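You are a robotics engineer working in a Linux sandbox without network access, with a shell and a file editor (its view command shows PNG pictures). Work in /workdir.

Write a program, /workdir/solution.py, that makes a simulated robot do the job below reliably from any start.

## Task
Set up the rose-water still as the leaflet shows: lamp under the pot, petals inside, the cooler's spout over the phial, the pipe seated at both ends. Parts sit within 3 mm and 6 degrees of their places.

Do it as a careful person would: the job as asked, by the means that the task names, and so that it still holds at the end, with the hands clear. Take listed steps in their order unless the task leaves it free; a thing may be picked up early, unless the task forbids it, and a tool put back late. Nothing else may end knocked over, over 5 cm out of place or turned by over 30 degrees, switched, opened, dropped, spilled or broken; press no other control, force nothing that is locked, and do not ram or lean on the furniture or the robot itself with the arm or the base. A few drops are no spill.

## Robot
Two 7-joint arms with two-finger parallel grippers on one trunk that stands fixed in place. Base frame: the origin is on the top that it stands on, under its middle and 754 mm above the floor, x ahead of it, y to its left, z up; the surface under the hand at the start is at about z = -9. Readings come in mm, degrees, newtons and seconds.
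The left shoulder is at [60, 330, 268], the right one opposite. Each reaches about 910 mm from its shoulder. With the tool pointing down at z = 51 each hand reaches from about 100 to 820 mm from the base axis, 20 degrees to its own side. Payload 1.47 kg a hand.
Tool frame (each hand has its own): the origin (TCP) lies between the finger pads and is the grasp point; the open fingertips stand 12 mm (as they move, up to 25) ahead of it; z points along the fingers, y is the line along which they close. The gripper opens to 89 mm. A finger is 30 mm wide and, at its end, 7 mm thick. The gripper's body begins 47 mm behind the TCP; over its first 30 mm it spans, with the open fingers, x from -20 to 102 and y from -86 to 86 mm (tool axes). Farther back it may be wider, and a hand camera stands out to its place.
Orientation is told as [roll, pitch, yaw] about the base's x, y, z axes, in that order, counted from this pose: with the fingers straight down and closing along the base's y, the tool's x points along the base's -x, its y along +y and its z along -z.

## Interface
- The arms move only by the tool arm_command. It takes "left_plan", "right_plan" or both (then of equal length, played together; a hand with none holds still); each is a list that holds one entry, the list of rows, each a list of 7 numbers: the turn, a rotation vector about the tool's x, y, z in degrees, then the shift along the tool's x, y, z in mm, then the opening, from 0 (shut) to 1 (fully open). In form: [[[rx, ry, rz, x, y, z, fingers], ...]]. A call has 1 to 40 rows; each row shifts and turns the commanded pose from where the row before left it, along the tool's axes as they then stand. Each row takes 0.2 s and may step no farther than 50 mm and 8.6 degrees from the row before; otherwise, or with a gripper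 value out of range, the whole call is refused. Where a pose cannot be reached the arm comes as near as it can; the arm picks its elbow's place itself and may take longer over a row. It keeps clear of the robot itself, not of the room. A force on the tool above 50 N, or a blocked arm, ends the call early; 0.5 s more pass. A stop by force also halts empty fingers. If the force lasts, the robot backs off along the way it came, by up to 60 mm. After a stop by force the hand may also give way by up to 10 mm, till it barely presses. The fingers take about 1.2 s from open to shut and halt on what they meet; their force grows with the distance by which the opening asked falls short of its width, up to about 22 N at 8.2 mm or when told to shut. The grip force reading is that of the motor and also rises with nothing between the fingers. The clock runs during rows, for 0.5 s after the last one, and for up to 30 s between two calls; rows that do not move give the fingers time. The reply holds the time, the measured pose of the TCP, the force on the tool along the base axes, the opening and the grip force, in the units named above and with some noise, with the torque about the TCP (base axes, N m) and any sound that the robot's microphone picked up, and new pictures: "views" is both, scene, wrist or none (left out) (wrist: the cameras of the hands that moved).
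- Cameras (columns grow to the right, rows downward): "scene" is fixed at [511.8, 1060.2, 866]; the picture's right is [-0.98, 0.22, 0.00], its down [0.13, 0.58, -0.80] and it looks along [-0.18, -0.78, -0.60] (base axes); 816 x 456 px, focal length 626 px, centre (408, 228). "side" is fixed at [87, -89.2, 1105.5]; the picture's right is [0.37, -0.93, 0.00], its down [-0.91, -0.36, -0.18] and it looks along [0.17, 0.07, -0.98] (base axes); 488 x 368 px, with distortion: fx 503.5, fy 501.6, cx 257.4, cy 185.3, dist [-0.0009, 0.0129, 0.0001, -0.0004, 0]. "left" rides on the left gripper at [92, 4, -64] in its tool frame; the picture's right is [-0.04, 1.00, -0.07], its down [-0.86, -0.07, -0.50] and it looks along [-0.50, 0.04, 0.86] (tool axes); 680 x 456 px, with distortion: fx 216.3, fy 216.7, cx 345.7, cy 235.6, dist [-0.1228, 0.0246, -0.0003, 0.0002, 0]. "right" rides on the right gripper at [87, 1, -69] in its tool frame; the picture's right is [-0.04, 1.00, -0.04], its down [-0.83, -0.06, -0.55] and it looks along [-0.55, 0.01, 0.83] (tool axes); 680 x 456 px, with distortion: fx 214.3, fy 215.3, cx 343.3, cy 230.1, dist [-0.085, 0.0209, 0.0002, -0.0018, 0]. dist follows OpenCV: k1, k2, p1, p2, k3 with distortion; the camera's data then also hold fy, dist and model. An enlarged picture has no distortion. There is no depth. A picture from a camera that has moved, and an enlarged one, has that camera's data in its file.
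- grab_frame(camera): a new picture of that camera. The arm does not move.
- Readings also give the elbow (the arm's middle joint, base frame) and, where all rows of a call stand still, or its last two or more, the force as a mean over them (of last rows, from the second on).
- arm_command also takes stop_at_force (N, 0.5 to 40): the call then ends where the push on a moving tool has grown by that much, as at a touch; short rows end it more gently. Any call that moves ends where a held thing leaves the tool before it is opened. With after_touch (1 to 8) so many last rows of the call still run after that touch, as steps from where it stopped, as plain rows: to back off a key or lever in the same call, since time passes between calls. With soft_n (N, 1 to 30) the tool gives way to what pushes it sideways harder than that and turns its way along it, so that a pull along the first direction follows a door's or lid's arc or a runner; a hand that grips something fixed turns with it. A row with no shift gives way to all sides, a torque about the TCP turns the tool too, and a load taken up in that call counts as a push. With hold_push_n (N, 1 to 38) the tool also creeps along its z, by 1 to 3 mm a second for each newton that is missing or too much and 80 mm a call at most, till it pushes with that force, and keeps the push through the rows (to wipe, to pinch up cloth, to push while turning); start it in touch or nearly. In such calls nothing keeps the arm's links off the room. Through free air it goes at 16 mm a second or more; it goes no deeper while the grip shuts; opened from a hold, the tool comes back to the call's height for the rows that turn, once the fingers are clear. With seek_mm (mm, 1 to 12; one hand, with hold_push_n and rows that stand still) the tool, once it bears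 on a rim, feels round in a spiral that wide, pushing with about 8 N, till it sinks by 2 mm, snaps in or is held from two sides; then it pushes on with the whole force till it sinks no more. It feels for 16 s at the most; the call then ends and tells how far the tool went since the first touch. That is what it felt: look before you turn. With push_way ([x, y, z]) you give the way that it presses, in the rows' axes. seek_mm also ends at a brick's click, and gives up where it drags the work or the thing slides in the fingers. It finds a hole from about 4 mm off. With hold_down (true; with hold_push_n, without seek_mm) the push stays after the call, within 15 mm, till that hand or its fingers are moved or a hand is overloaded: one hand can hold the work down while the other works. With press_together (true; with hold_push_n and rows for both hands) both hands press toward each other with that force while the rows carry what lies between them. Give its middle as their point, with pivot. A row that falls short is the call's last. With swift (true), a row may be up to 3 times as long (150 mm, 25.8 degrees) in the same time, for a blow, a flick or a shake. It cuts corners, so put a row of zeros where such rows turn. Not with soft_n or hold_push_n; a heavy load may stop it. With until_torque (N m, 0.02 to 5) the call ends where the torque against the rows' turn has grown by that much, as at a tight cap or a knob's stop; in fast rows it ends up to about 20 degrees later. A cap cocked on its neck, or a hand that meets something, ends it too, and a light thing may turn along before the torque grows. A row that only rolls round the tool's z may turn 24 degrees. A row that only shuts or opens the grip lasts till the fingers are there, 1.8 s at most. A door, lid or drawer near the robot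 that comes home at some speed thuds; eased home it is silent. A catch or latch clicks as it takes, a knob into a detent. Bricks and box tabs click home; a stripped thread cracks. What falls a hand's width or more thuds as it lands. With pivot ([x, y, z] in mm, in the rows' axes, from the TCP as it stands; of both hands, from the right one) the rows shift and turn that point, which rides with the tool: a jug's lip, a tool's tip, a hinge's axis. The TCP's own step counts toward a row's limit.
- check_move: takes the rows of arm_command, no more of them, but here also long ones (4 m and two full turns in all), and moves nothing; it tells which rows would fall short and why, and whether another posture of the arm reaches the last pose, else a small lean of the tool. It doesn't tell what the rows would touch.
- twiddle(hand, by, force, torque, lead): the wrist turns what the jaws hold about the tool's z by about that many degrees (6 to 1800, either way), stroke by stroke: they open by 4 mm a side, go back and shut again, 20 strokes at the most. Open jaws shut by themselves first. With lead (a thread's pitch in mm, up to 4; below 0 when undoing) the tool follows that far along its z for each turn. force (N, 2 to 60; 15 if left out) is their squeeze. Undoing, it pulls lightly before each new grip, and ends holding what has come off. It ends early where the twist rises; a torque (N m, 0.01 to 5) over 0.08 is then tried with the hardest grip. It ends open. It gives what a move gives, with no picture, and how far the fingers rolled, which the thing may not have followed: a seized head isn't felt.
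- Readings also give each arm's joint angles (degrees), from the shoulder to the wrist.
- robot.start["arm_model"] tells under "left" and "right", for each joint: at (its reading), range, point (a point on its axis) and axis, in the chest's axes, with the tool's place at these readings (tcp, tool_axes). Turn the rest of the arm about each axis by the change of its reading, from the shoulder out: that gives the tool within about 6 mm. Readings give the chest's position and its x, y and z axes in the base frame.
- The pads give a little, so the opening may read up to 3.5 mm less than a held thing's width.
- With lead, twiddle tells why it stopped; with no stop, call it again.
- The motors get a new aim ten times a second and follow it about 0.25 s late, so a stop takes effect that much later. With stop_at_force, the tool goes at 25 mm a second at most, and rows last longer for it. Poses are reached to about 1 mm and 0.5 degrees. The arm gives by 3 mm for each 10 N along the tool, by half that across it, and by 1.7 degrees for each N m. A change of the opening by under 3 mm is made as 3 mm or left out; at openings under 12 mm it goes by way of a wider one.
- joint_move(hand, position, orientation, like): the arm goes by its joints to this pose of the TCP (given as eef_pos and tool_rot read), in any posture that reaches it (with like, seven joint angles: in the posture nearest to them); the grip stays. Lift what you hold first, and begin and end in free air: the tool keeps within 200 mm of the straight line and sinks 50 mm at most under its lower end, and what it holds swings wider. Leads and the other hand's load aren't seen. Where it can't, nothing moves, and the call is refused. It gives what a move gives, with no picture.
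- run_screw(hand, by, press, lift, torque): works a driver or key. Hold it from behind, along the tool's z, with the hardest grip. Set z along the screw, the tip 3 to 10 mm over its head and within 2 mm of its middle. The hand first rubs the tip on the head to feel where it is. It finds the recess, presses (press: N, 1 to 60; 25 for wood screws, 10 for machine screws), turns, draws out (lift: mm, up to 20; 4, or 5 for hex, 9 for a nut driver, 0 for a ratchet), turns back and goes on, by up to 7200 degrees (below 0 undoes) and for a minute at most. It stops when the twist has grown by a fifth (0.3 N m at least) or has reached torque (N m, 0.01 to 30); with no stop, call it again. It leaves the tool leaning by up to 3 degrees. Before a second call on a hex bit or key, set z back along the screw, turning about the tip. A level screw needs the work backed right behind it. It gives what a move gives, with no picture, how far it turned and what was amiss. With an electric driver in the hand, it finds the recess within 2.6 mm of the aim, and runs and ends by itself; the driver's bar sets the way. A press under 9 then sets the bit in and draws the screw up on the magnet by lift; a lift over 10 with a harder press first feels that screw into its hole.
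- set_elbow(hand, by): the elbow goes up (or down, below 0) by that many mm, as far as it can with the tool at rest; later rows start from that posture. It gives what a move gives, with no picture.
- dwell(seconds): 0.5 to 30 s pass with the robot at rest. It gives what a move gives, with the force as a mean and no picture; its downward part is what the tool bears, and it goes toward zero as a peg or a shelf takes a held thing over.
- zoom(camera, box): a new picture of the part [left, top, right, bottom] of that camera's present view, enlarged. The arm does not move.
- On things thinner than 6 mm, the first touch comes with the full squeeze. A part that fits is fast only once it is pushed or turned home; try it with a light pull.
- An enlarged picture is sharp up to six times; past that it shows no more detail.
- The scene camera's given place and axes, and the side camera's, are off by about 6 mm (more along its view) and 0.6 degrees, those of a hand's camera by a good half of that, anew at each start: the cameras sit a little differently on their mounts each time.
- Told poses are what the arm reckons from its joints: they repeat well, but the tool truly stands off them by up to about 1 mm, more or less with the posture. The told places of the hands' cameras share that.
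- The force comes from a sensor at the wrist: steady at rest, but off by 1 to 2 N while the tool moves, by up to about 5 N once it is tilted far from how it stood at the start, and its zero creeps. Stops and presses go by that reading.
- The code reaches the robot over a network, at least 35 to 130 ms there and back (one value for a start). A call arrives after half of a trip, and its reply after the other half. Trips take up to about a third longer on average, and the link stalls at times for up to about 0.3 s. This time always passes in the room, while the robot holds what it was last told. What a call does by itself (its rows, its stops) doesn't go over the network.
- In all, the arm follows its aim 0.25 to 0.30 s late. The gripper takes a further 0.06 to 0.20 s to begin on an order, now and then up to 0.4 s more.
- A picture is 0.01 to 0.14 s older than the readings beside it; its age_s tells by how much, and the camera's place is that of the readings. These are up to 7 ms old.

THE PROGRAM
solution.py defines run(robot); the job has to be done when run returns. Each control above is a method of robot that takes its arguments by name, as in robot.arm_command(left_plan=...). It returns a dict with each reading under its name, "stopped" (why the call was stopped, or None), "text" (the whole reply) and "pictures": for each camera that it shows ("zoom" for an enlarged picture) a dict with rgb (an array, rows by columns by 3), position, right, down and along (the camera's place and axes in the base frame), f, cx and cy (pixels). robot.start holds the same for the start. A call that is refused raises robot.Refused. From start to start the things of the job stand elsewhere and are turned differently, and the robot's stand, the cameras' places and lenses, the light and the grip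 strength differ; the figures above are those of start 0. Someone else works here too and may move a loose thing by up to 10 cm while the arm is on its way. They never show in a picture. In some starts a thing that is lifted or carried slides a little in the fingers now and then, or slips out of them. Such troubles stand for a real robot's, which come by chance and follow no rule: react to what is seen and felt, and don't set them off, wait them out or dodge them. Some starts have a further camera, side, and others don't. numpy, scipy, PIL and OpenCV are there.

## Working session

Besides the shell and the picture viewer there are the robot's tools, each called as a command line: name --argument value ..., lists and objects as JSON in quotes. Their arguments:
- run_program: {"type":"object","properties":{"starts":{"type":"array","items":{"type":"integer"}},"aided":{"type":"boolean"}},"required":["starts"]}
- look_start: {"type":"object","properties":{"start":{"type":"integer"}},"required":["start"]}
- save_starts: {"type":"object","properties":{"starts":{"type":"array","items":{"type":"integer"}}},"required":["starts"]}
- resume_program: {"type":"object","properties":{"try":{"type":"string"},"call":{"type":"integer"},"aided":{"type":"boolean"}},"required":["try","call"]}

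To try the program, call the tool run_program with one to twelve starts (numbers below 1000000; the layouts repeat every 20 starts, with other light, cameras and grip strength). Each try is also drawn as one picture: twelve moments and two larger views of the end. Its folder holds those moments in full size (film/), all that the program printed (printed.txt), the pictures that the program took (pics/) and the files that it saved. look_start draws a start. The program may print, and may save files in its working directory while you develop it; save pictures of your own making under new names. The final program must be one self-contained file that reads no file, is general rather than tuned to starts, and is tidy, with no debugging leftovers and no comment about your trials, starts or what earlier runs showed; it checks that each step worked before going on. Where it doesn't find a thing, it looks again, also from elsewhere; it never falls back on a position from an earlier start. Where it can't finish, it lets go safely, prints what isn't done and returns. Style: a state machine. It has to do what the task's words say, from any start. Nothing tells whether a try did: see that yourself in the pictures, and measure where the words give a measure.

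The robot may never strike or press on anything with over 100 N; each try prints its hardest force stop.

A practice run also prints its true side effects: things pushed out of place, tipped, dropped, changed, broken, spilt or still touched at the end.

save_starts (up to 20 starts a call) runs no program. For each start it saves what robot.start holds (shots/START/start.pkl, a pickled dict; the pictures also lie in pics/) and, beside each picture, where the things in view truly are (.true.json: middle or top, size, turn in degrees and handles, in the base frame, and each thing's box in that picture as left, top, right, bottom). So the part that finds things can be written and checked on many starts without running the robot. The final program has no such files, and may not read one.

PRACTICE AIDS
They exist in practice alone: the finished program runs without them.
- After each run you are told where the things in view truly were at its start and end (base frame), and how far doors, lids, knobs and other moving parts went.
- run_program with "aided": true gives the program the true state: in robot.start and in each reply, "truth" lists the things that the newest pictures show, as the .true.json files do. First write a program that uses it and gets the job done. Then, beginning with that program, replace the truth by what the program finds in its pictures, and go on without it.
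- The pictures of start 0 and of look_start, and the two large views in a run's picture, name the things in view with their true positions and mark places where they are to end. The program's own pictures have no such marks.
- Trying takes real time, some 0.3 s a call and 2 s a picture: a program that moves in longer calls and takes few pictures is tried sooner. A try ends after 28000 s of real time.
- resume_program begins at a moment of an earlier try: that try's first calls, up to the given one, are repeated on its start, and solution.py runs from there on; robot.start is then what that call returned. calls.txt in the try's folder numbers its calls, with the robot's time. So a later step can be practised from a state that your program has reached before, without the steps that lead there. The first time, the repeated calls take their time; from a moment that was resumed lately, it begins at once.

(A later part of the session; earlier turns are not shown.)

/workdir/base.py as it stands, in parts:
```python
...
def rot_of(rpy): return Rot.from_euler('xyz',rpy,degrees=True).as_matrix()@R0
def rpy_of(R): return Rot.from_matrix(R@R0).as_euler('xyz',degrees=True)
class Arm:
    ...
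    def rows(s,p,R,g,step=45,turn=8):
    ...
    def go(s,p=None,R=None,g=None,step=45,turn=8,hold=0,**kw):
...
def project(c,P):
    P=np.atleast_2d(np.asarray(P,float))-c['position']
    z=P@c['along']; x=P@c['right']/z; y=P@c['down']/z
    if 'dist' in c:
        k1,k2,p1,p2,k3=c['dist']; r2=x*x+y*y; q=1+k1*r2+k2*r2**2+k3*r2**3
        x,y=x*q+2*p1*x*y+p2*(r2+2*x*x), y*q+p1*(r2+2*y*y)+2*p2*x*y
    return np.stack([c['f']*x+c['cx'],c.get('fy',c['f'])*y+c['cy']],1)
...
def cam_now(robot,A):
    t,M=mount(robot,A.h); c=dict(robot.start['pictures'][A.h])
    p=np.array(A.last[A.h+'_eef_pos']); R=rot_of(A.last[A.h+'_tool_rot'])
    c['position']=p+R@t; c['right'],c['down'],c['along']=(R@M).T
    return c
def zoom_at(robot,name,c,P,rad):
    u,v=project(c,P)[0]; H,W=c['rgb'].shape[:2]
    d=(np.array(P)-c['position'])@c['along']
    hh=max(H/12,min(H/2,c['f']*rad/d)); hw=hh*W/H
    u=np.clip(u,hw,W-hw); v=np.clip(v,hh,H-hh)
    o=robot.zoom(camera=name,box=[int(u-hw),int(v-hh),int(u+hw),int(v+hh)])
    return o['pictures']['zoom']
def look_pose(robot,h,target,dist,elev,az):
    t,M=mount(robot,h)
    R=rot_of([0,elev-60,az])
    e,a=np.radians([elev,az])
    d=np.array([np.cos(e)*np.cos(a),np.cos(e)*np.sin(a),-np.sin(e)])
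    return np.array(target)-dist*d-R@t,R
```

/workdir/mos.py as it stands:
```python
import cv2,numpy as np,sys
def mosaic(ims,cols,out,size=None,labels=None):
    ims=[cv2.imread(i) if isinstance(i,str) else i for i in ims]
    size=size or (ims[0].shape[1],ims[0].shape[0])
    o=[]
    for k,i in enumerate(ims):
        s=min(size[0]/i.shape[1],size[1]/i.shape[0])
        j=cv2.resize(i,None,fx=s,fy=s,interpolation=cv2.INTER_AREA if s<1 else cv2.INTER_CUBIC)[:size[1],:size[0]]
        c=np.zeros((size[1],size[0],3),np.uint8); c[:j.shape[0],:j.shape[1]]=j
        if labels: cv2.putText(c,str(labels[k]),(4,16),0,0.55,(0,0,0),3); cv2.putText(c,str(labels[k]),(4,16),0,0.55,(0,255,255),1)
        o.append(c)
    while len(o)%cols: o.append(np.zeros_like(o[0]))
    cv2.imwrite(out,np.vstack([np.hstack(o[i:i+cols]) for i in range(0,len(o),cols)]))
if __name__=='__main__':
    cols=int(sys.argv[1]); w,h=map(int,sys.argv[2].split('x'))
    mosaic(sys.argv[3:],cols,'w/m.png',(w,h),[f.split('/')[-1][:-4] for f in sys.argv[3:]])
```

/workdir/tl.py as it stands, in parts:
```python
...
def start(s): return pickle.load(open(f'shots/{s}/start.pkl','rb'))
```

View /workdir/w/m.png

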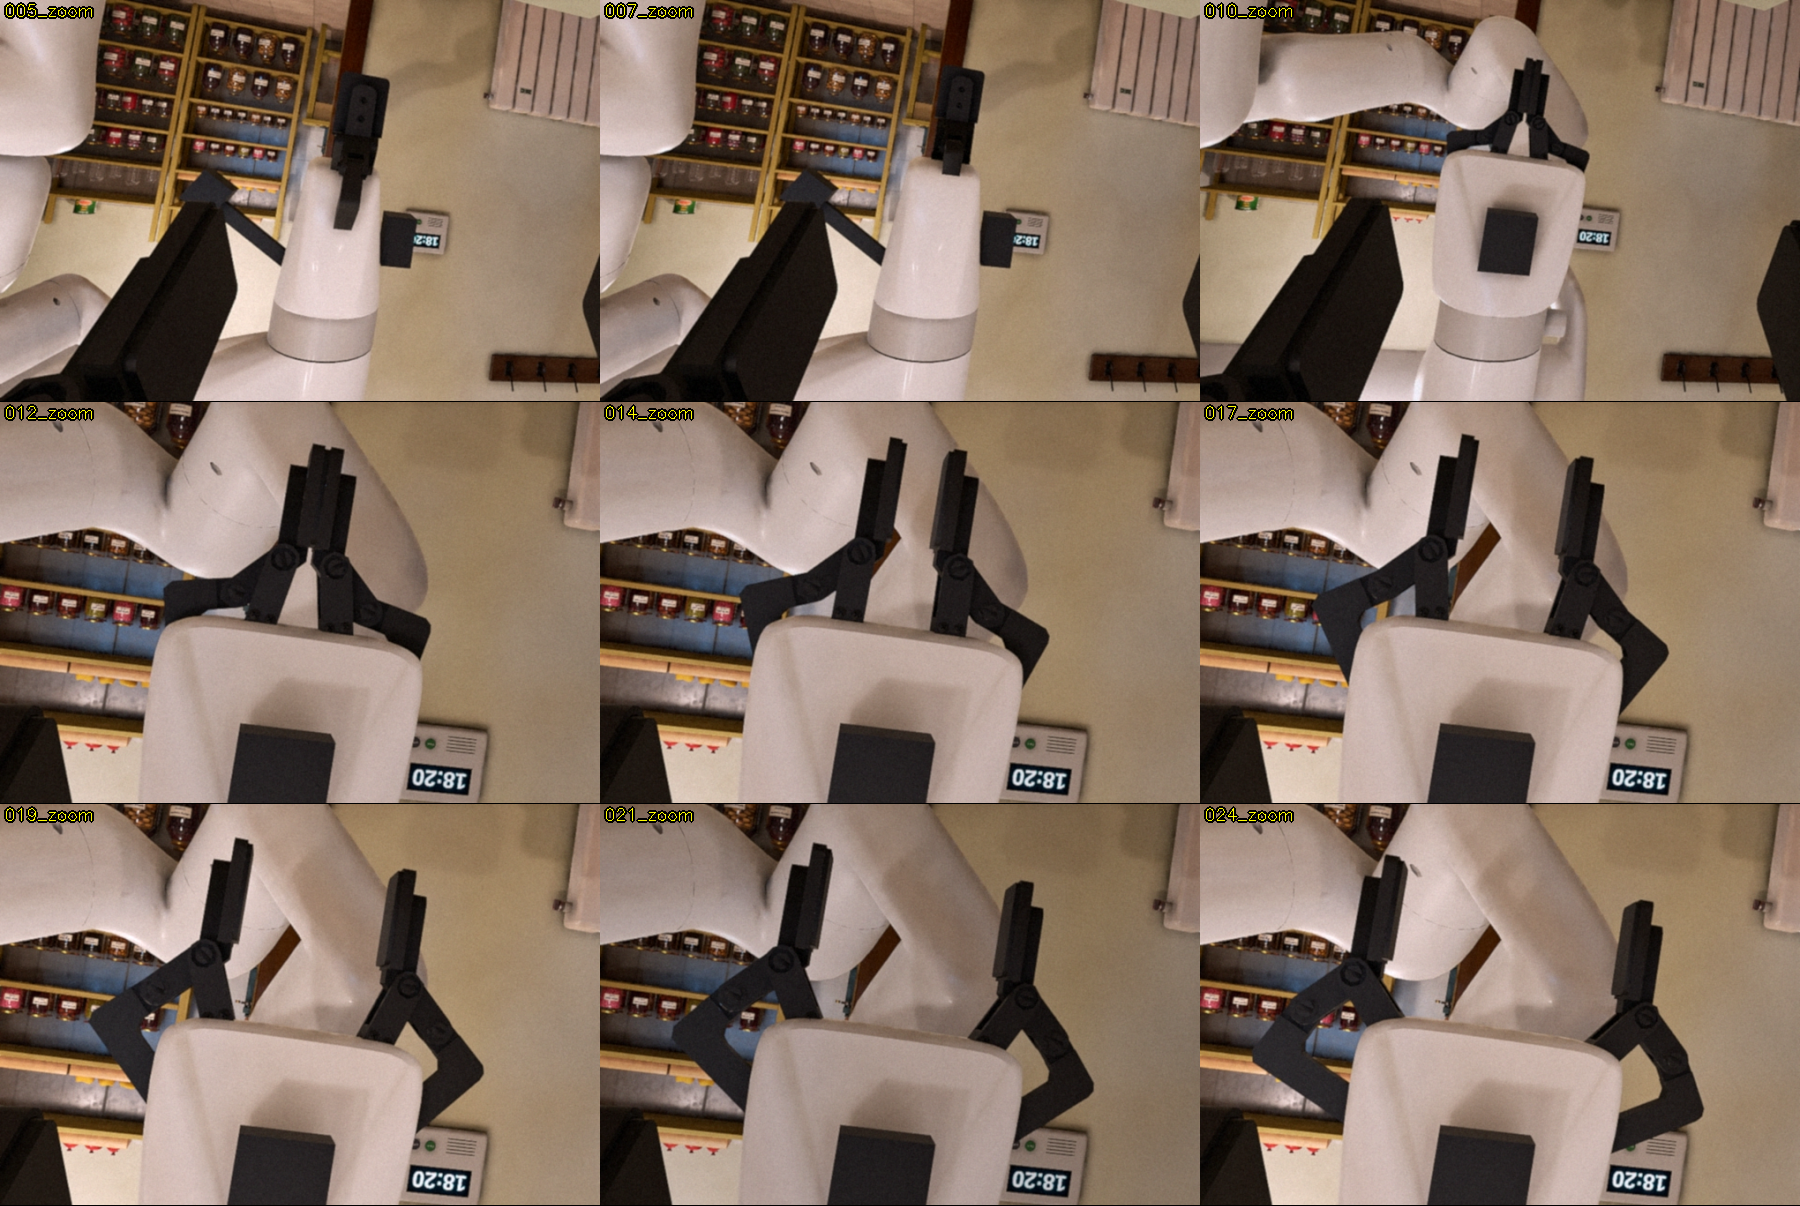

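```bash
cd /workdir && cat > rect.py <<'E'
from base import *
def rectify(c,O,U,V,ur,vr,res=5,grid=10,gain=1.0):
    u=np.arange(ur[0],ur[1],1/res); v=np.arange(vr[1],vr[0],-1/res)
    uu,vv=np.meshgrid(u,v)
    P=np.array(O)+uu[...,None]*U+vv[...,None]*V
    q=project(c,P.reshape(-1,3)).reshape(*uu.shape,2).astype(np.float32)-0.5
    im=cv2.remap(c['rgb'],q[...,0],q[...,1],cv2.INTER_CUBIC)[...,::-1].copy()
    if gain!=1: im=(255*(im/255.)**(1/gain)).astype(np.uint8)
    if grid:
        ov=im.copy()
        for a in range(int(np.ceil(ur[0]/grid))*grid,int(ur[1]),grid):
            x=int(round((a-ur[0])*res)); cv2.line(ov,(x,0),(x,im.shape[0]),(255,255,0),1); cv2.putText(im,str(a),(x+1,10),0,.35,(0,255,0),1); cv2.putText(ov,str(a),(x+1,10),0,.35,(0,255,0),1)
        for a in range(int(np.ceil(vr[0]/grid))*grid,int(vr[1]),grid):
            y=int(round((vr[1]-a)*res)); cv2.line(ov,(0,y),(im.shape[1],y),(255,255,0),1); cv2.putText(im,str(a),(0,y-2),0,.35,(0,255,0),1); cv2.putText(ov,str(a),(0,y-2),0,.35,(0,255,0),1)
        im=cv2.addWeighted(im,.7,ov,.3,0)
    return im
E
python3 -c "
from rect import *
from mos import *
D=pickle.load(open('runs/004_start4/grip.pkl','rb'))
ims=[]
for tag,z,o in D:
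    R=rot_of(o['right_tool_rot']); p=np.array(o['right_eef_pos']); print(tag,o['right_width'])
    if tag==('side',0): ims.append(rectify(z,p,R[:,0],-R[:,2],(-90,130),(-35,185),res=2.7,grid=20,gain=1.6))
    if tag==('frontwide',0): ims.append(rectify(z,p,R[:,1],-R[:,2],(-110,110),(-35,185),res=2.7,grid=20,gain=1.6))
    if tag[0]=='front' and tag[1] in(.18,.42,.63,1): ims.append(rectify(z,p-R[:,0]*8,R[:,1],-R[:,2],(-20,100),(-35,85),res=5,gain=1.6))
mosaic(ims,3,'w/m.png',(600,600))
"
```

```text
('side', 1) 88.9
('side', 0) 0.0
('frontwide', 0) 0.0
('front', 0) 0.0
('front', 0.18) 15.8
('front', 0.42) 36.7
('front', 0.63) 56.2
('front', 0.8) 70.9
('front', 1) 88.9
```

View /workdir/w/m.png

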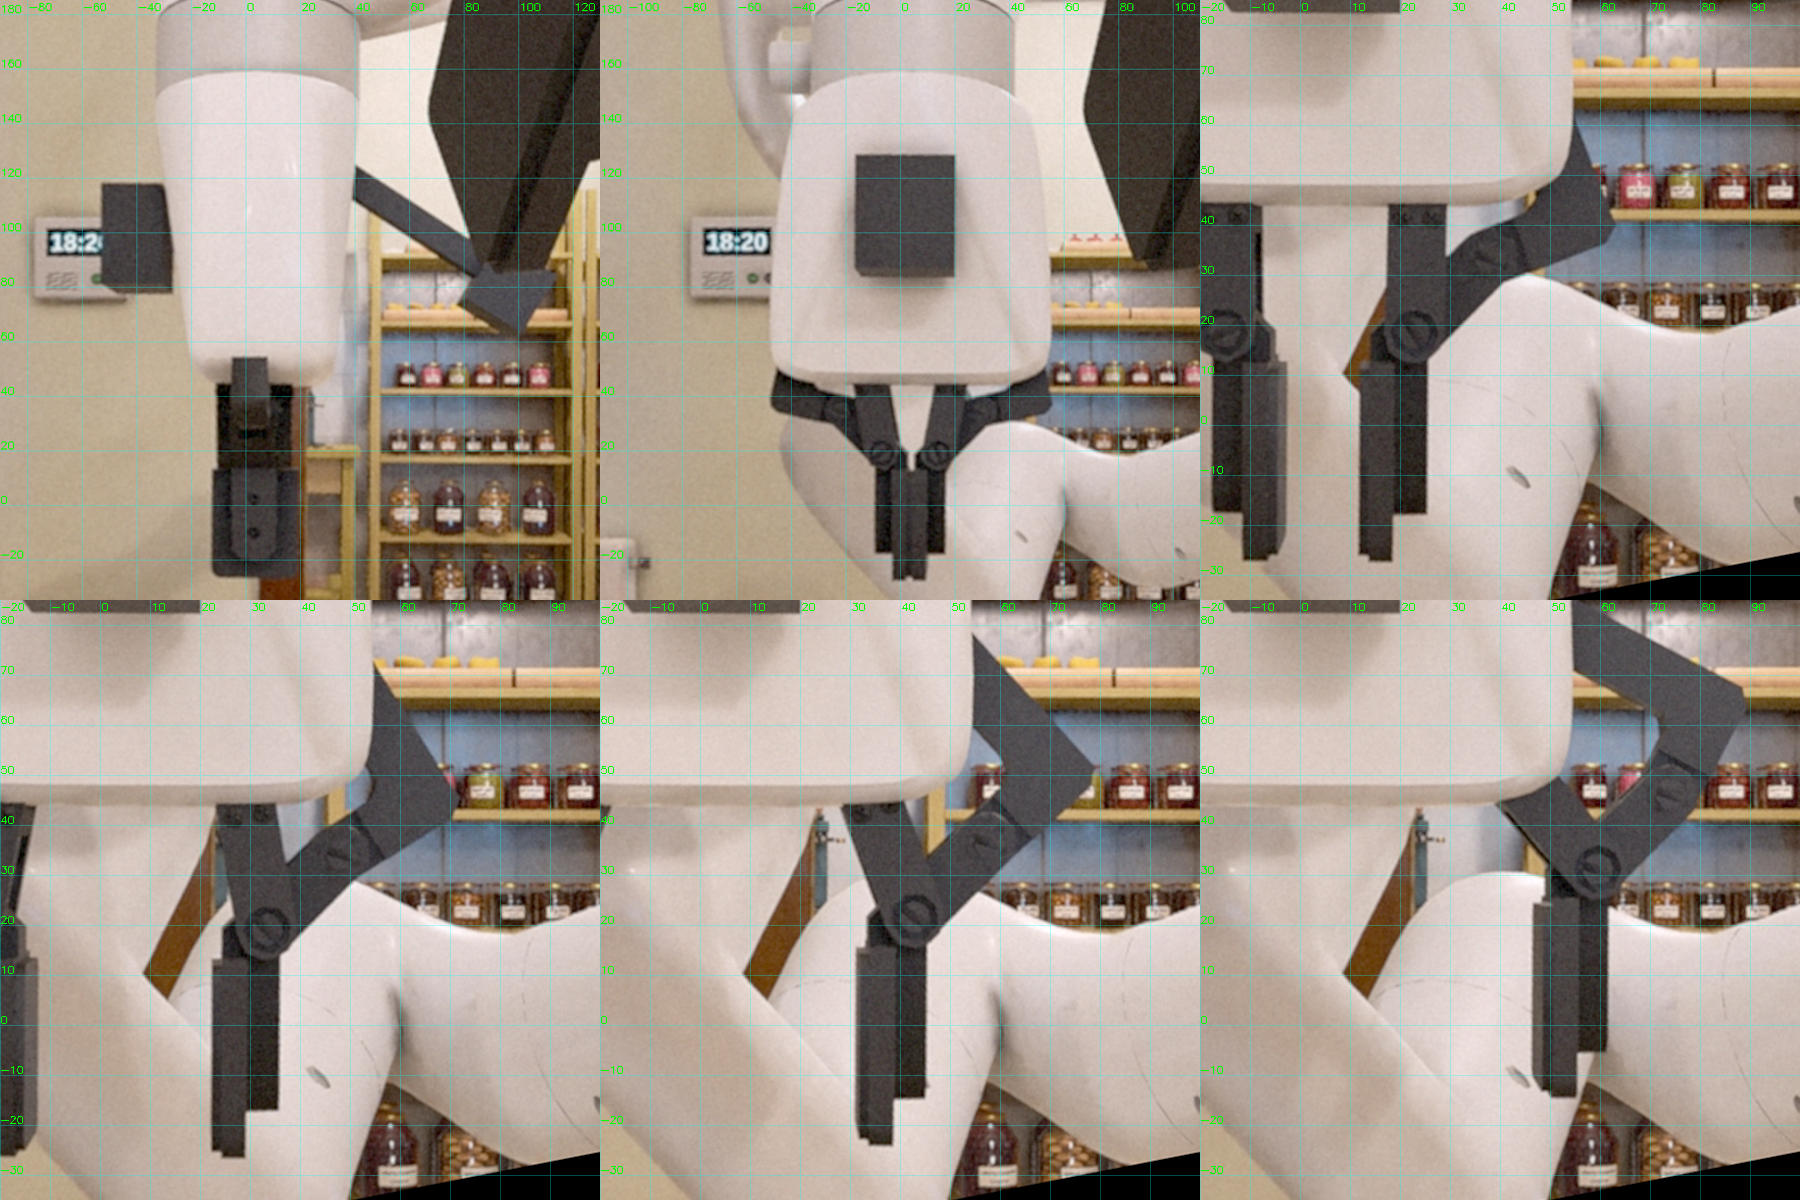

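```bash
cd /workdir && cat > kin.py <<'E'
import numpy as np
SHOULDER={'left':np.array([60.,330.,268.]),'right':np.array([60.,-330.,268.])}
SIGN={'left':np.array([-1,1,-1,1,-1,1,-1.]),'right':np.ones(7)}
LIM=np.array([[-175.0, 175.0], [-116.0, 118.0], [-175.0, 175.0], [-3.0, 181.0], [-175.0, 175.0], [-95.0, 178.0], [-175.0, 175.0]])
UP=np.array([52.5,0,293.]); FORE=np.array([-77.5,0,342.5]); WR=np.array([-76.,0,97.]); TOOL=150.
def rz(a):
    a=np.radians(a); c,s=np.cos(a),np.sin(a); R=np.zeros(np.shape(a)+(3,3)); R[...,0,0]=R[...,1,1]=c; R[...,1,0]=s; R[...,0,1]=-s; R[...,2,2]=1; return R
def ry(a):
    a=np.radians(a); c,s=np.cos(a),np.sin(a); R=np.zeros(np.shape(a)+(3,3)); R[...,0,0]=R[...,2,2]=c; R[...,0,2]=s; R[...,2,0]=-s; R[...,1,1]=1; return R
def fk(h,q):
    q=np.asarray(q)*SIGN[h]
    R3=rz(q[...,0])@ry(q[...,1])@rz(q[...,2]); E=SHOULDER[h]+R3@UP
    R4=R3@ry(q[...,3]); W=E+R4@FORE
    R6=R4@rz(q[...,4])@ry(q[...,5]); F=W+R6@WR
    R=R6@rz(q[...,6]+180)
    return F+R[...,2]*TOOL,R,E,W
def wrap(a): return (a+180)%360-180
def ik_all(h,p,R,j7=np.arange(-170,171,1.)):
    j7=np.concatenate([j7,j7]); br=np.repeat([1,-1],len(j7)//2)
    R6=R@rz(-j7-180)
    d=p-R[:,2]*TOOL-R6@WR-SHOULDER[h]; D=np.linalg.norm(d,axis=1)
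    a,b=np.linalg.norm(UP),np.linalg.norm(FORE)
    with np.errstate(invalid='ignore'):
        j4=np.degrees(np.arccos((D*D-a*a-b*b)/(2*a*b))+np.arctan2(UP[0],UP[2])-np.arctan2(FORE[0],FORE[2]))
        d4=FORE+ry(-j4)@UP
        d6=np.einsum('nij,ni->nj',R6,d)
        j6=np.degrees(np.arctan2(-d6[:,0],d6[:,2])+br*np.arccos(d4[:,2]/np.hypot(d6[:,0],d6[:,2])))
    d5=np.einsum('nij,nj->ni',ry(j6),d6)
    j5=np.degrees(np.arctan2(0,d4[:,0])-np.arctan2(d5[:,1],d5[:,0]))
    R3=R6@ry(-j6)@rz(-j5)@ry(-j4)
    j2=np.degrees(np.arccos(np.clip(R3[:,2,2],-1,1))); j1=np.degrees(np.arctan2(R3[:,1,2],R3[:,0,2])); j3=np.degrees(np.arctan2(R3[:,2,1],-R3[:,2,0]))
    fl=np.abs(j3)>90
    q=np.stack([wrap(j1+180*fl),np.where(fl,-j2,j2),wrap(j3+180*fl),j4,wrap(j5),wrap(j6),j7],1)
    ok=np.all((q>LIM[:,0]+2)&(q<LIM[:,1]-2),1)
    return q[ok]*SIGN[h]
def ik(h,p,R):
    q=ik_all(h,np.array(p,float),R)
    if not len(q): return None
    _,_,E,W=fk(h,q)
    n=np.cross(E-SHOULDER[h],W-SHOULDER[h]); n/=np.linalg.norm(n,axis=1)[:,None]
    cost=(np.degrees(np.arcsin(n[:,2]))/20)**2+(q[:,2]/60)**2+(q[:,4]/120)**2+(np.maximum(0,450-E[:,2])/30)**2+(np.maximum(0,8-np.minimum(q-LIM[:,0],LIM[:,1]-q))**2).sum(1)/10
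    return q[np.argmin(cost)]
E
python3 -c "
from kin import *; from base import *; from tl import *
np.set_printoptions(precision=1,suppress=True)
for s in range(0,20,4):
    st=start(s)
    for h in ('left','right'):
        p,R,E,W=fk(h,st[h+'_joint angles']); print(p-st[h+'_eef_pos'],rpy_of(R),E-st[h+'_elbow'],st['chest position'])
for r in (122,150,180,200,220,300):
  for z in (40,140):
    q=ik('right',[60+r,-330,z],rot_of([0,0,180])); print(r,z,q,fk('right',q)[0],fk('right',q)[2])
"
cat base.py kin.py > solution.py; cat >> solution.py <<'E'
def jm(A,p,R,q=None):
    q=ik(A.h,p,R) if q is None else q
    if q is None: print('no ik',p); return False
    try: o=A.r.joint_move(hand=A.h,position=[float(x) for x in p],orientation=[float(x) for x in rpy_of(R)],like=[float(x) for x in q])
    except A.r.Refused as e: print('refused',np.round(p),np.round(rpy_of(R)),np.round(q),e); return False
    A.last=o; A.p=np.array(p,float); A.R=R
    print(A.h,'jm',np.round(p),np.round(rpy_of(R)),np.round(q),'->',o[A.h+'_eef_pos'],o[A.h+'_tool_rot'],np.round(o[A.h+'_joint angles']),o['stopped'],o['clock'])
    return True
def run(robot):
    L=Arm(robot,'left'); Rr=Arm(robot,'right')
    jm(L,[160,650,300],rot_of([0,0,-110]))
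    jm(Rr,[330,-330,250],rot_of([0,0,180]))
    Rr.go(g=.4)
    for r,yaw in [(150,180),(135,180),(122,180),(122,150),(122,120),(122,90),(110,180)]:
        p=[60+r,-330,140]; R=rot_of([0,0,yaw])
        q0=ik('right',[60+r,-330,50],R)
        if q0 is None: print('none');continue
        qs=ik_all('right',np.array(p,float),R); q=qs[np.argmin(((qs-q0)**2).sum(1))]
        if jm(Rr,p,R,q):
            o=robot.check_move(right_plan=[Rr.rows([60+r,-330,45],R,Rr.g,step=20)]); print(list(o),o['text'])
    jm(Rr,[330,-330,250],rot_of([0,0,180]))
E
```

```text
[-0.  -0.3  0.1] [-0.1 -0.1 -0. ] [ 0.2  0.4 -0. ] [0.3, 0.1, 268.1]
[-0.4  0.2 -0.5] [-0.   0.1 -0. ] [-0.7 -0.2 -0.2] [0.3, 0.1, 268.1]
[ 0.7  0.2 -0.1] [ 0.1 -0.  -0.1] [ 0.2 -0.5 -0.2] [0.2, -0.0, 268.0]
[-0.5  0.4 -0.7] [-0.   0.1 -0. ] [-0.3 -0.1  0.2] [0.2, -0.0, 268.0]
[ 0.1  0.2 -0.1] [-0.   0.   0.1] [-0.1  0.4 -0.4] [-0.0, 0.0, 268.0]
[-0.4  0.  -0.3] [-0.  -0.1  0.3] [ 0.1  0.3 -0.4] [-0.0, 0.0, 268.0]
[-0.6 -0.2 -0.4] [ 0.   0.  -0.1] [-0.5  0.1  0.2] [-0.0, -0.2, 267.9]
[ 0.1 -0.1 -0.6] [-0.  0. -0.] [-0.3 -0.3 -0.1] [-0.0, -0.2, 267.9]
[0.1 0.1 0.3] [-0.  -0.1  0. ] [ 0.2 -0.1  0.2] [-0.1, 0.1, 268.0]
[ 0.  -0.3 -0.6] [-0. -0. -0.] [ 0.1  0.  -0.5] [-0.1, 0.1, 268.0]
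122 40 [  29.6  -15.   -22.1  169.   167.   -25.5 -160. ] [ 182. -330.   40.] [  44.8 -361.3  563.6]
122 140 [ -29.4  -36.2   17.5  162.9 -167.1  -52.8  157. ] [ 182. -330.  140.] [ -47.9 -251.2  534. ]
150 40 [ -39.2   -9.9   33.1  163.5 -167.3  -25.3  162. ] [ 210. -330.   40.] [  72.6 -303.3  564.2]
150 140 [  29.7  -29.   -20.1  158.   167.4  -50.2 -160. ] [ 210. -330.  140.] [ -17.1 -394.7  548.1]
180 40 [  66.7   -6.3  -61.4  157.7  167.2  -25.9 -163. ] [ 240. -330.   40.] [  99.4 -355.   562. ]
180 140 [  0.  -64.9   0.  176.3   0.   68.6   0. ] [ 240. -330.  140.] [-183.2 -330.   439.7]
200 40 [ -95.4  -13.7   84.6  155.5 -150.8  -29.   143. ] [ 260. -330.   40.] [ 118.1 -270.4  553.8]
200 140 [  0.  -56.9   0.  173.6   0.   63.2   0. ] [ 260. -330.  140.] [-156.7 -330.   472.1]
220 40 [-23.9 -29.7  35.9 177.4  33.3  31.9 -21. ] [ 280. -330.   40.] [ -26.5 -258.   543.6]
220 140 [  0.  -49.6   0.  170.8   0.   58.9   0. ] [ 280. -330.  140.] [-129.2 -330.   497.8]
300 40 [  0.   -8.2   0.  163.4   0.   24.8   0. ] [ 360. -330.   40.] [  70.1 -330.   565.5]
300 140 [  0.  -26.8   0.  157.8   0.   49.    0. ] [ 360. -330.  140.] [ -25.4 -330.   553.2]
```

run_program --starts '[3]' --aided true

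```text
start 3: the program ran to its end; ended at 19 s after 12 calls; force stops 0; side effects: none; picture: runs/005_start3/film.png
truly, at the start (base frame, mm): still stand middle [236.0, 65.0, 40.0], turned 166.0 degrees; spirit lamp middle [272.0, 514.0, 21.0], turned 85.0 degrees; blue phial middle [303.0, -277.0, 34.0], turned -158.0 degrees; copper still pot middle [379.0, 545.0, 50.0], turned -99.0 degrees; petal basket middle [293.0, 316.0, 35.0], turned -156.0 degrees; onion dome middle [342.0, 335.0, 36.0], turned -131.0 degrees; coil cooler middle [330.0, -179.0, 59.0], turned -65.0 degrees; swan-neck pipe middle [414.0, -182.0, 37.0], turned -84.0 degrees; pipe board middle [327.0, -191.0, 12.0], turned -84.0 degrees; still leaflet middle [587.0, 92.0, 121.0], turned -93.0 degrees; pot board middle [304.0, 420.0, -2.0], turned -91.0 degrees; small yellow t-shirt middle [568.0, 498.0, 26.0], its own corners (two of the hem, then the upper outer ends) [[646.0, 506.0, -5.0], [575.0, 495.0, -5.0], [514.0, 595.0, -5.0], [626.0, 424.0, -5.0]], the middle of its top edge [483.0, 517.0, -1.0], 20% lying open
truly, at the end (base frame, mm): still stand middle [236.0, 65.0, 40.0], turned 166.0 degrees; spirit lamp middle [272.0, 514.0, 21.0], turned 85.0 degrees; blue phial middle [303.0, -277.0, 34.0], turned -158.0 degrees; copper still pot middle [379.0, 545.0, 50.0], turned -99.0 degrees; petal basket middle [293.0, 316.0, 35.0], turned -156.0 degrees; onion dome middle [342.0, 335.0, 36.0], turned -131.0 degrees; coil cooler middle [330.0, -179.0, 59.0], turned -65.0 degrees; swan-neck pipe middle [414.0, -182.0, 37.0], turned -84.0 degrees; pipe board middle [327.0, -191.0, 12.0], turned -84.0 degrees; pot board middle [304.0, 420.0, -2.0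], turned -91.0 degrees
left jm [160 650 300] [   0.    0. -110.] [-74. -28.   1. 132.   0.  77.  -3.] -> [159.5, 650.2, 300.2] [0.3, 0.0, -109.9] [-71. -28.  -2. 132.  -0.  77.  -2.] None 3.6
right jm [ 330 -330  250] [  0.   0. 180.] [  0. -42.   0. 149.   0.  73.   0.] -> [329.7, -329.9, 249.6] [0.0, -0.2, 179.8] [  0. -42.   0. 148.   0.  73.   0.] None 7.0
right to [ 330. -330.  250.] [  0.   0. 180.] -> [329.8, -329.9, 249.6] [0.0, -0.2, 179.9] [0.1, -41.6, 0.0, 148.5, -0.1, 73.3, 0.2] F [-0.1, 0.0, 0.0] w 35.7 None 8.8
right jm [ 210 -330  140] [  0.   0. 180.] [ -31.  -29.   21.  158. -167.  -50.  159.] -> [210.0, -330.1, 139.7] [-0.1, -0.1, 180.0] [ -34.  -30.   23.  158. -165.  -51.  156.] None 13.5
['stopped', 'text', 'every row is in reach', 'truth', 'pictures'] every row is in reach
refused [ 195 -330  140] [  0.   0. 180.] [ -29.  -33.   18.  161. -168.  -51.  159.] it found no way there; nothing moved
refused [ 182 -330  140] [  0.   0. 180.] [  26.  -36.  -15.  163.  169.  -52. -160.] it found no way there; nothing moved
refused [ 182 -330  140] [  0.   0. 150.] [  26.  -36.  -15.  163.  169.  -52. -130.] it found no way there; nothing moved
refused [ 182 -330  140] [  0.   0. 120.] [ -26.  -36.   15.  163. -169.  -52. -140.] it found no way there; nothing moved
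refused [ 182 -330  140] [ 0.  0. 90.] [ -26.  -36.   15.  163. -169.  -52. -110.] it found no way there; nothing moved
refused [ 170 -330  140] [  0.   0. 180.] [  24.  -39.  -14.  165.  169.  -54. -160.] it found no way there; nothing moved
right jm [ 330 -330  250] [  0.   0. 180.] [  0. -42.   0. 149.   0.  73.   0.] -> [330.5, -329.8, 249.9] [0.2, -0.1, -179.8] [  0. -42.   0. 148.  -0.  73.   0.] None 19.2
```

```bash
cd /workdir && cat > jm.py <<'E'
def jm(A,p,R,q=None,quiet=False):
    q=ik(A.h,p,R) if q is None else q
    if q is None: print('no ik',p); return False
    try: o=A.r.joint_move(hand=A.h,position=[float(x) for x in p],orientation=[float(x) for x in rpy_of(R)],like=[float(x) for x in q])
    except A.r.Refused as e: print('refused',np.round(p),np.round(rpy_of(R)),np.round(q),e); return False
    A.last=o; A.p=np.array(p,float); A.R=R
    if not quiet or o['stopped']: print(A.h,'jm',np.round(p),np.round(rpy_of(R)),np.round(q),'->',o[A.h+'_eef_pos'],o[A.h+'_tool_rot'],np.round(o[A.h+'_joint angles']),o['stopped'],o['clock'])
    return True
E
cat base.py kin.py jm.py > solution.py; cat >> solution.py <<'E'
def run(robot):
    A={'left':Arm(robot,'left'),'right':Arm(robot,'right')}
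    T={t['name']:t for t in robot.start['truth']}
    def park(h):
        s=1 if h=='left' else -1
        jm(A[h],[100,650*s,330],rot_of([0,0,-100*s]),quiet=True)
    for h in A:
        A[h].go([350,A[h].p[1],380]); park(h)
    D=[]
    for h,names in [('left',['spirit lamp','copper still pot','petal basket','onion dome','still stand']),('right',['blue phial','coil cooler','swan-neck pipe'])]:
        a=A[h]
        for n in names:
            c=np.array(T[n]['centre']); used=[]
            views=[(25,290),(25,290),(55,200),(55,200),(88,230)] if n!='still stand' else [(25,300),(25,300),(55,280),(55,280),(88,280)]
            for elev,dist in views:
                best=None
                for az in range(0,360,10):
                    p,R=look_pose(robot,h,c,dist,elev,az); q=ik(h,p,R)
                    if q is None or abs(q[4])>100: continue
                    _,_,E,W=fk(h,q); F=p-R[:,2]*150; C=p+R@[100,0,-70]
                    if any(P[0]>500 and abs(P[1])<350 for P in (p,F,C)): continue
                    if min(np.linalg.norm(P[:2]-b) for P in (p,F,C,W) for b in ([60,330],[60,-330],[0,0]))<190: continue
                    sc=min([abs(wrap(az-u)) for u in used[-2:]]+[100])-abs(q[6])/10-abs(q[4])/5
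                    if n in('still stand','swan-neck pipe','coil cooler') and not used: sc-=100*abs(np.cos(np.radians(az-T[n]['yaw'])))
                    if best is None or sc>best[0]: best=(sc,az,p,R)
                if best is None: print('none',n,elev); continue
                _,az,p,R=best; used.append(az)
                if not jm(a,p+[0,0,90],R,quiet=True): continue
                if not jm(a,p,R,quiet=True): continue
                a.last=robot.dwell(seconds=0.5)
                if n=='still stand':
                    y=np.radians(T[n]['yaw']); u=np.array([np.cos(y),np.sin(y),0])
                    for off,rad in [(0,150),(-75,75),(75,70)]:
                        D.append((n,h,elev,az,zoom_at(robot,h,cam_now(robot,a),c+off*u,rad),a.last[h+'_eef_pos'],a.last[h+'_tool_rot']))
                else:
                    D.append((n,h,elev,az,zoom_at(robot,h,cam_now(robot,a),c,max(T[n]['size'])*.62),a.last[h+'_eef_pos'],a.last[h+'_tool_rot']))
                jm(a,p+[0,0,90],R,quiet=True)
        park(h)
    pickle.dump((D,T),open('views.pkl','wb'))
    print([(d[0],d[2],d[3]) for d in D])
E
```

```text
(no output)
```

run_program --starts '[5,11]' --aided true

```text
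start 5: the program ran to its end; ended at 233 s after 179 calls; force stops 0; side effects: none; picture: runs/006_start5/film.png
truly, at the start (base frame, mm): still stand middle [321.0, 4.0, 37.0], turned 156.0 degrees; spirit lamp middle [219.0, 417.0, 19.0], turned -142.0 degrees; blue phial middle [303.0, -307.0, 31.0], turned 60.0 degrees; copper still pot middle [440.0, 415.0, 50.0], turned 90.0 degrees; petal basket middle [246.0, 295.0, 32.0], turned -144.0 degrees; onion dome middle [362.0, 282.0, 33.0], turned -11.0 degrees; coil cooler middle [332.0, -204.0, 56.0], turned -26.0 degrees; swan-neck pipe middle [398.0, -238.0, 34.0], turned -98.0 degrees; still leaflet middle [613.0, 38.0, 116.0], turned -90.0 degrees; pipe board middle [314.0, -226.0, 10.0], turned -98.0 degrees; pot board middle [361.0, 378.0, -3.0], turned -96.0 degrees
truly, at the end (base frame, mm): still stand middle [321.0, 4.0, 37.0], turned 156.0 degrees; spirit lamp middle [219.0, 417.0, 19.0], turned -142.0 degrees; blue phial middle [303.0, -307.0, 31.0], turned 60.0 degrees; copper still pot middle [440.0, 415.0, 50.0], turned 90.0 degrees; petal basket middle [246.0, 295.0, 32.0], turned -144.0 degrees; onion dome middle [362.0, 282.0, 33.0], turned -11.0 degrees; coil cooler middle [332.0, -204.0, 56.0], turned -26.0 degrees; swan-neck pipe middle [398.0, -238.0, 34.0], turned -98.0 degrees
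left to [350.  120.4 380. ] [ 0.1  0.  -0.1] -> [349.6, 119.9, 379.6] [0.1, -0.1, -0.1] [43.8, -22.6, -5.9, 114.1, -2.4, 88.3, -141.8] F [-0.4, 0.1, -0.2] w 88.8 None 1.0
right to [ 350.  -257.5  380. ] [0. 0. 0.] -> [348.7, -257.4, 380.2] [0.0, -0.1, 0.0] [61.8, -41.6, -29.2, 121.3, -19.1, 96.0, -143.0] F [-0.4, 0.3, 0.1] w 88.8 None 5.5
none spirit lamp 55
none spirit lamp 55
none spirit lamp 88
no ik [593.40795257 438.45645777 259.57537741]
none petal basket 55
none petal basket 55
no ik [ 317.46109007 -160.21359008  250.80156003]
[('spirit lamp', 25, 210), ('spirit lamp', 25, 110), ('copper still pot', 25, 290), ('copper still pot', 55, 90), ('copper still pot', 55, 190), ('copper still pot', 88, 350), ('petal basket', 25, 150), ('petal basket', 25, 250), ('petal basket', 88, 270), ('onion dome', 25, 210), ('onion dome', 25, 110), ('onion dome', 55, 310), ('onion dome', 55, 210), ('onion dome', 88, 110), ('still stand', 25, 250), ('still stand', 25, 250), ('still stand', 25, 250), ('still stand', 55, 170), ('still stand', 55, 170), ('still stand', 55, 170), ('still stand', 55, 270), ('still stand', 55, 270), ('still stand', 55, 270), ('still stand', 88, 70), ('still stand', 88, 70), ('still stand', 88, 70), ('blue phial', 25, 160), ('blue phial', 25, 270), ('blue phial', 55, 210), ('blue phial', 55, 120), ('blue phial', 88, 350), ('coil cooler', 25, 240), ('coil cooler', 25, 140), ('coil cooler', 55, 340), ('coil cooler', 55, 240), ('coil cooler', 88, 140), ('swan-neck pipe', 25, 320), ('swan-neck pipe', 25, 130), ('swan-neck pipe', 55, 220), ('swan-neck pipe', 55, 320), ('swan-neck pipe', 88, 120)]

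start 11: the program ran to its end; ended at 233 s after 181 calls; force stops 0; side effects: none; picture: runs/006_start11/film.png
truly, at the start (base frame, mm): still stand middle [336.0, 88.0, 45.0], turned -156.0 degrees; spirit lamp middle [217.0, 466.0, 26.0], turned 38.0 degrees; blue phial middle [275.0, -370.0, 31.0], turned 82.0 degrees; copper still pot middle [402.0, 463.0, 58.0], turned 127.0 degrees; petal basket middle [234.0, 323.0, 39.0], turned 1.0 degrees; onion dome middle [392.0, 296.0, 40.0], turned -92.0 degrees; coil cooler middle [347.0, -171.0, 64.0], turned -46.0 degrees; swan-neck pipe middle [451.0, -192.0, 41.0], turned -83.0 degrees; pipe board middle [365.0, -203.0, 17.0], turned -83.0 degrees; still leaflet middle [628.0, 136.0, 124.0], turned -86.0 degrees; pot board middle [338.0, 387.0, 3.0], turned -94.0 degrees; small yellow t-shirt middle [603.0, 453.0, 31.0], its own corners (two of the hem, then the upper outer ends) [[683.0, 459.0, 1.0], [610.0, 450.0, 1.0], [552.0, 551.0, 0.0], [660.0, 377.0, 0.0]], the middle of its top edge [519.0, 475.0, 4.0], 20% lying open
truly, at the end (base frame, mm): still stand middle [336.0, 88.0, 45.0], turned -156.0 degrees; spirit lamp middle [217.0, 466.0, 26.0], turned 38.0 degrees; blue phial middle [275.0, -370.0, 31.0], turned 82.0 degrees; copper still pot middle [402.0, 463.0, 58.0], turned 127.0 degrees; petal basket middle [234.0, 323.0, 39.0], turned 1.0 degrees; onion dome middle [392.0, 296.0, 40.0], turned -92.0 degrees; coil cooler middle [347.0, -171.0, 64.0], turned -46.0 degrees; swan-neck pipe middle [451.0, -192.0, 41.0], turned -83.0 degrees
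left to [350.  195.3 380. ] [0. 0. 0.] -> [350.4, 195.0, 380.0] [-0.1, -0.2, 0.0] [69.9, -36.3, -29.6, 118.8, -17.1, 93.4, -135.8] F [0.2, 0.1, -0.2] w 88.8 None 1.4
right to [ 350.  -174.8  380. ] [0.  0.  0.1] -> [350.2, -175.4, 380.0] [0.0, -0.2, 0.1] [64.8, -32.1, -25.3, 117.9, -13.2, 91.5, -137.5] F [0.2, 0.5, -0.2] w 88.8 None 6.5
none spirit lamp 55
none spirit lamp 55
none petal basket 55
none petal basket 55
none petal basket 88
none blue phial 55
none blue phial 55
[('spirit lamp', 25, 220), ('spirit lamp', 25, 320), ('spirit lamp', 88, 60), ('copper still pot', 25, 200), ('copper still pot', 25, 300), ('copper still pot', 55, 100), ('copper still pot', 55, 200), ('copper still pot', 88, 0), ('petal basket', 25, 170), ('petal basket', 25, 270), ('onion dome', 25, 210), ('onion dome', 25, 110), ('onion dome', 55, 310), ('onion dome', 55, 210), ('onion dome', 88, 110), ('still stand', 25, 110), ('still stand', 25, 110), ('still stand', 25, 110), ('still stand', 25, 240), ('still stand', 25, 240), ('still stand', 25, 240), ('still stand', 55, 350), ('still stand', 55, 350), ('still stand', 55, 350), ('still stand', 55, 140), ('still stand', 55, 140), ('still stand', 55, 140), ('still stand', 88, 250), ('still stand', 88, 250), ('still stand', 88, 250), ('blue phial', 25, 170), ('blue phial', 25, 270), ('blue phial', 88, 10), ('coil cooler', 25, 240), ('coil cooler', 25, 130), ('coil cooler', 55, 340), ('coil cooler', 55, 230), ('coil cooler', 88, 130), ('swan-neck pipe', 25, 340), ('swan-neck pipe', 25, 100), ('swan-neck pipe', 55, 250), ('swan-neck pipe', 55, 350), ('swan-neck pipe', 88, 150)]
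```

```bash
cd /workdir && python3 -c "
from rect import *
from mos import *
D,T=pickle.load(open('runs/006_start11/views.pkl','rb'))
s=290/286
ims=[];seen=set()
for n,h,el,az,z,_,_ in D:
    if el!=25 or n in seen or n in('still stand','swan-neck pipe'): continue
    seen.add(n)
    t=T[n]; O=np.array([*t['centre'][:2],t['foot_top_z'][0]]); a=np.radians(az-90)
    U=np.array([np.cos(a),np.sin(a),0]); m=max(t['size'])*.62
    ims.append(rectify(z,O,U*s,np.array([0,0,s]),(-m,m),(t['size'][2]/2-m,t['size'][2]/2+m),res=300/m,gain=1.3))
mosaic(ims,3,'w/m.png',(600,600))
ims=[]
for n,h,el,az,z,_,_ in D:
    if n=='still stand': ims.append(z['rgb'][::-1,::-1,::-1].copy())
mosaic([ims[i] for i in (0,1,2,9,10,11,12,13,14)],3,'w/m2.png',(600,402))
"
```

```text
(no output)
```

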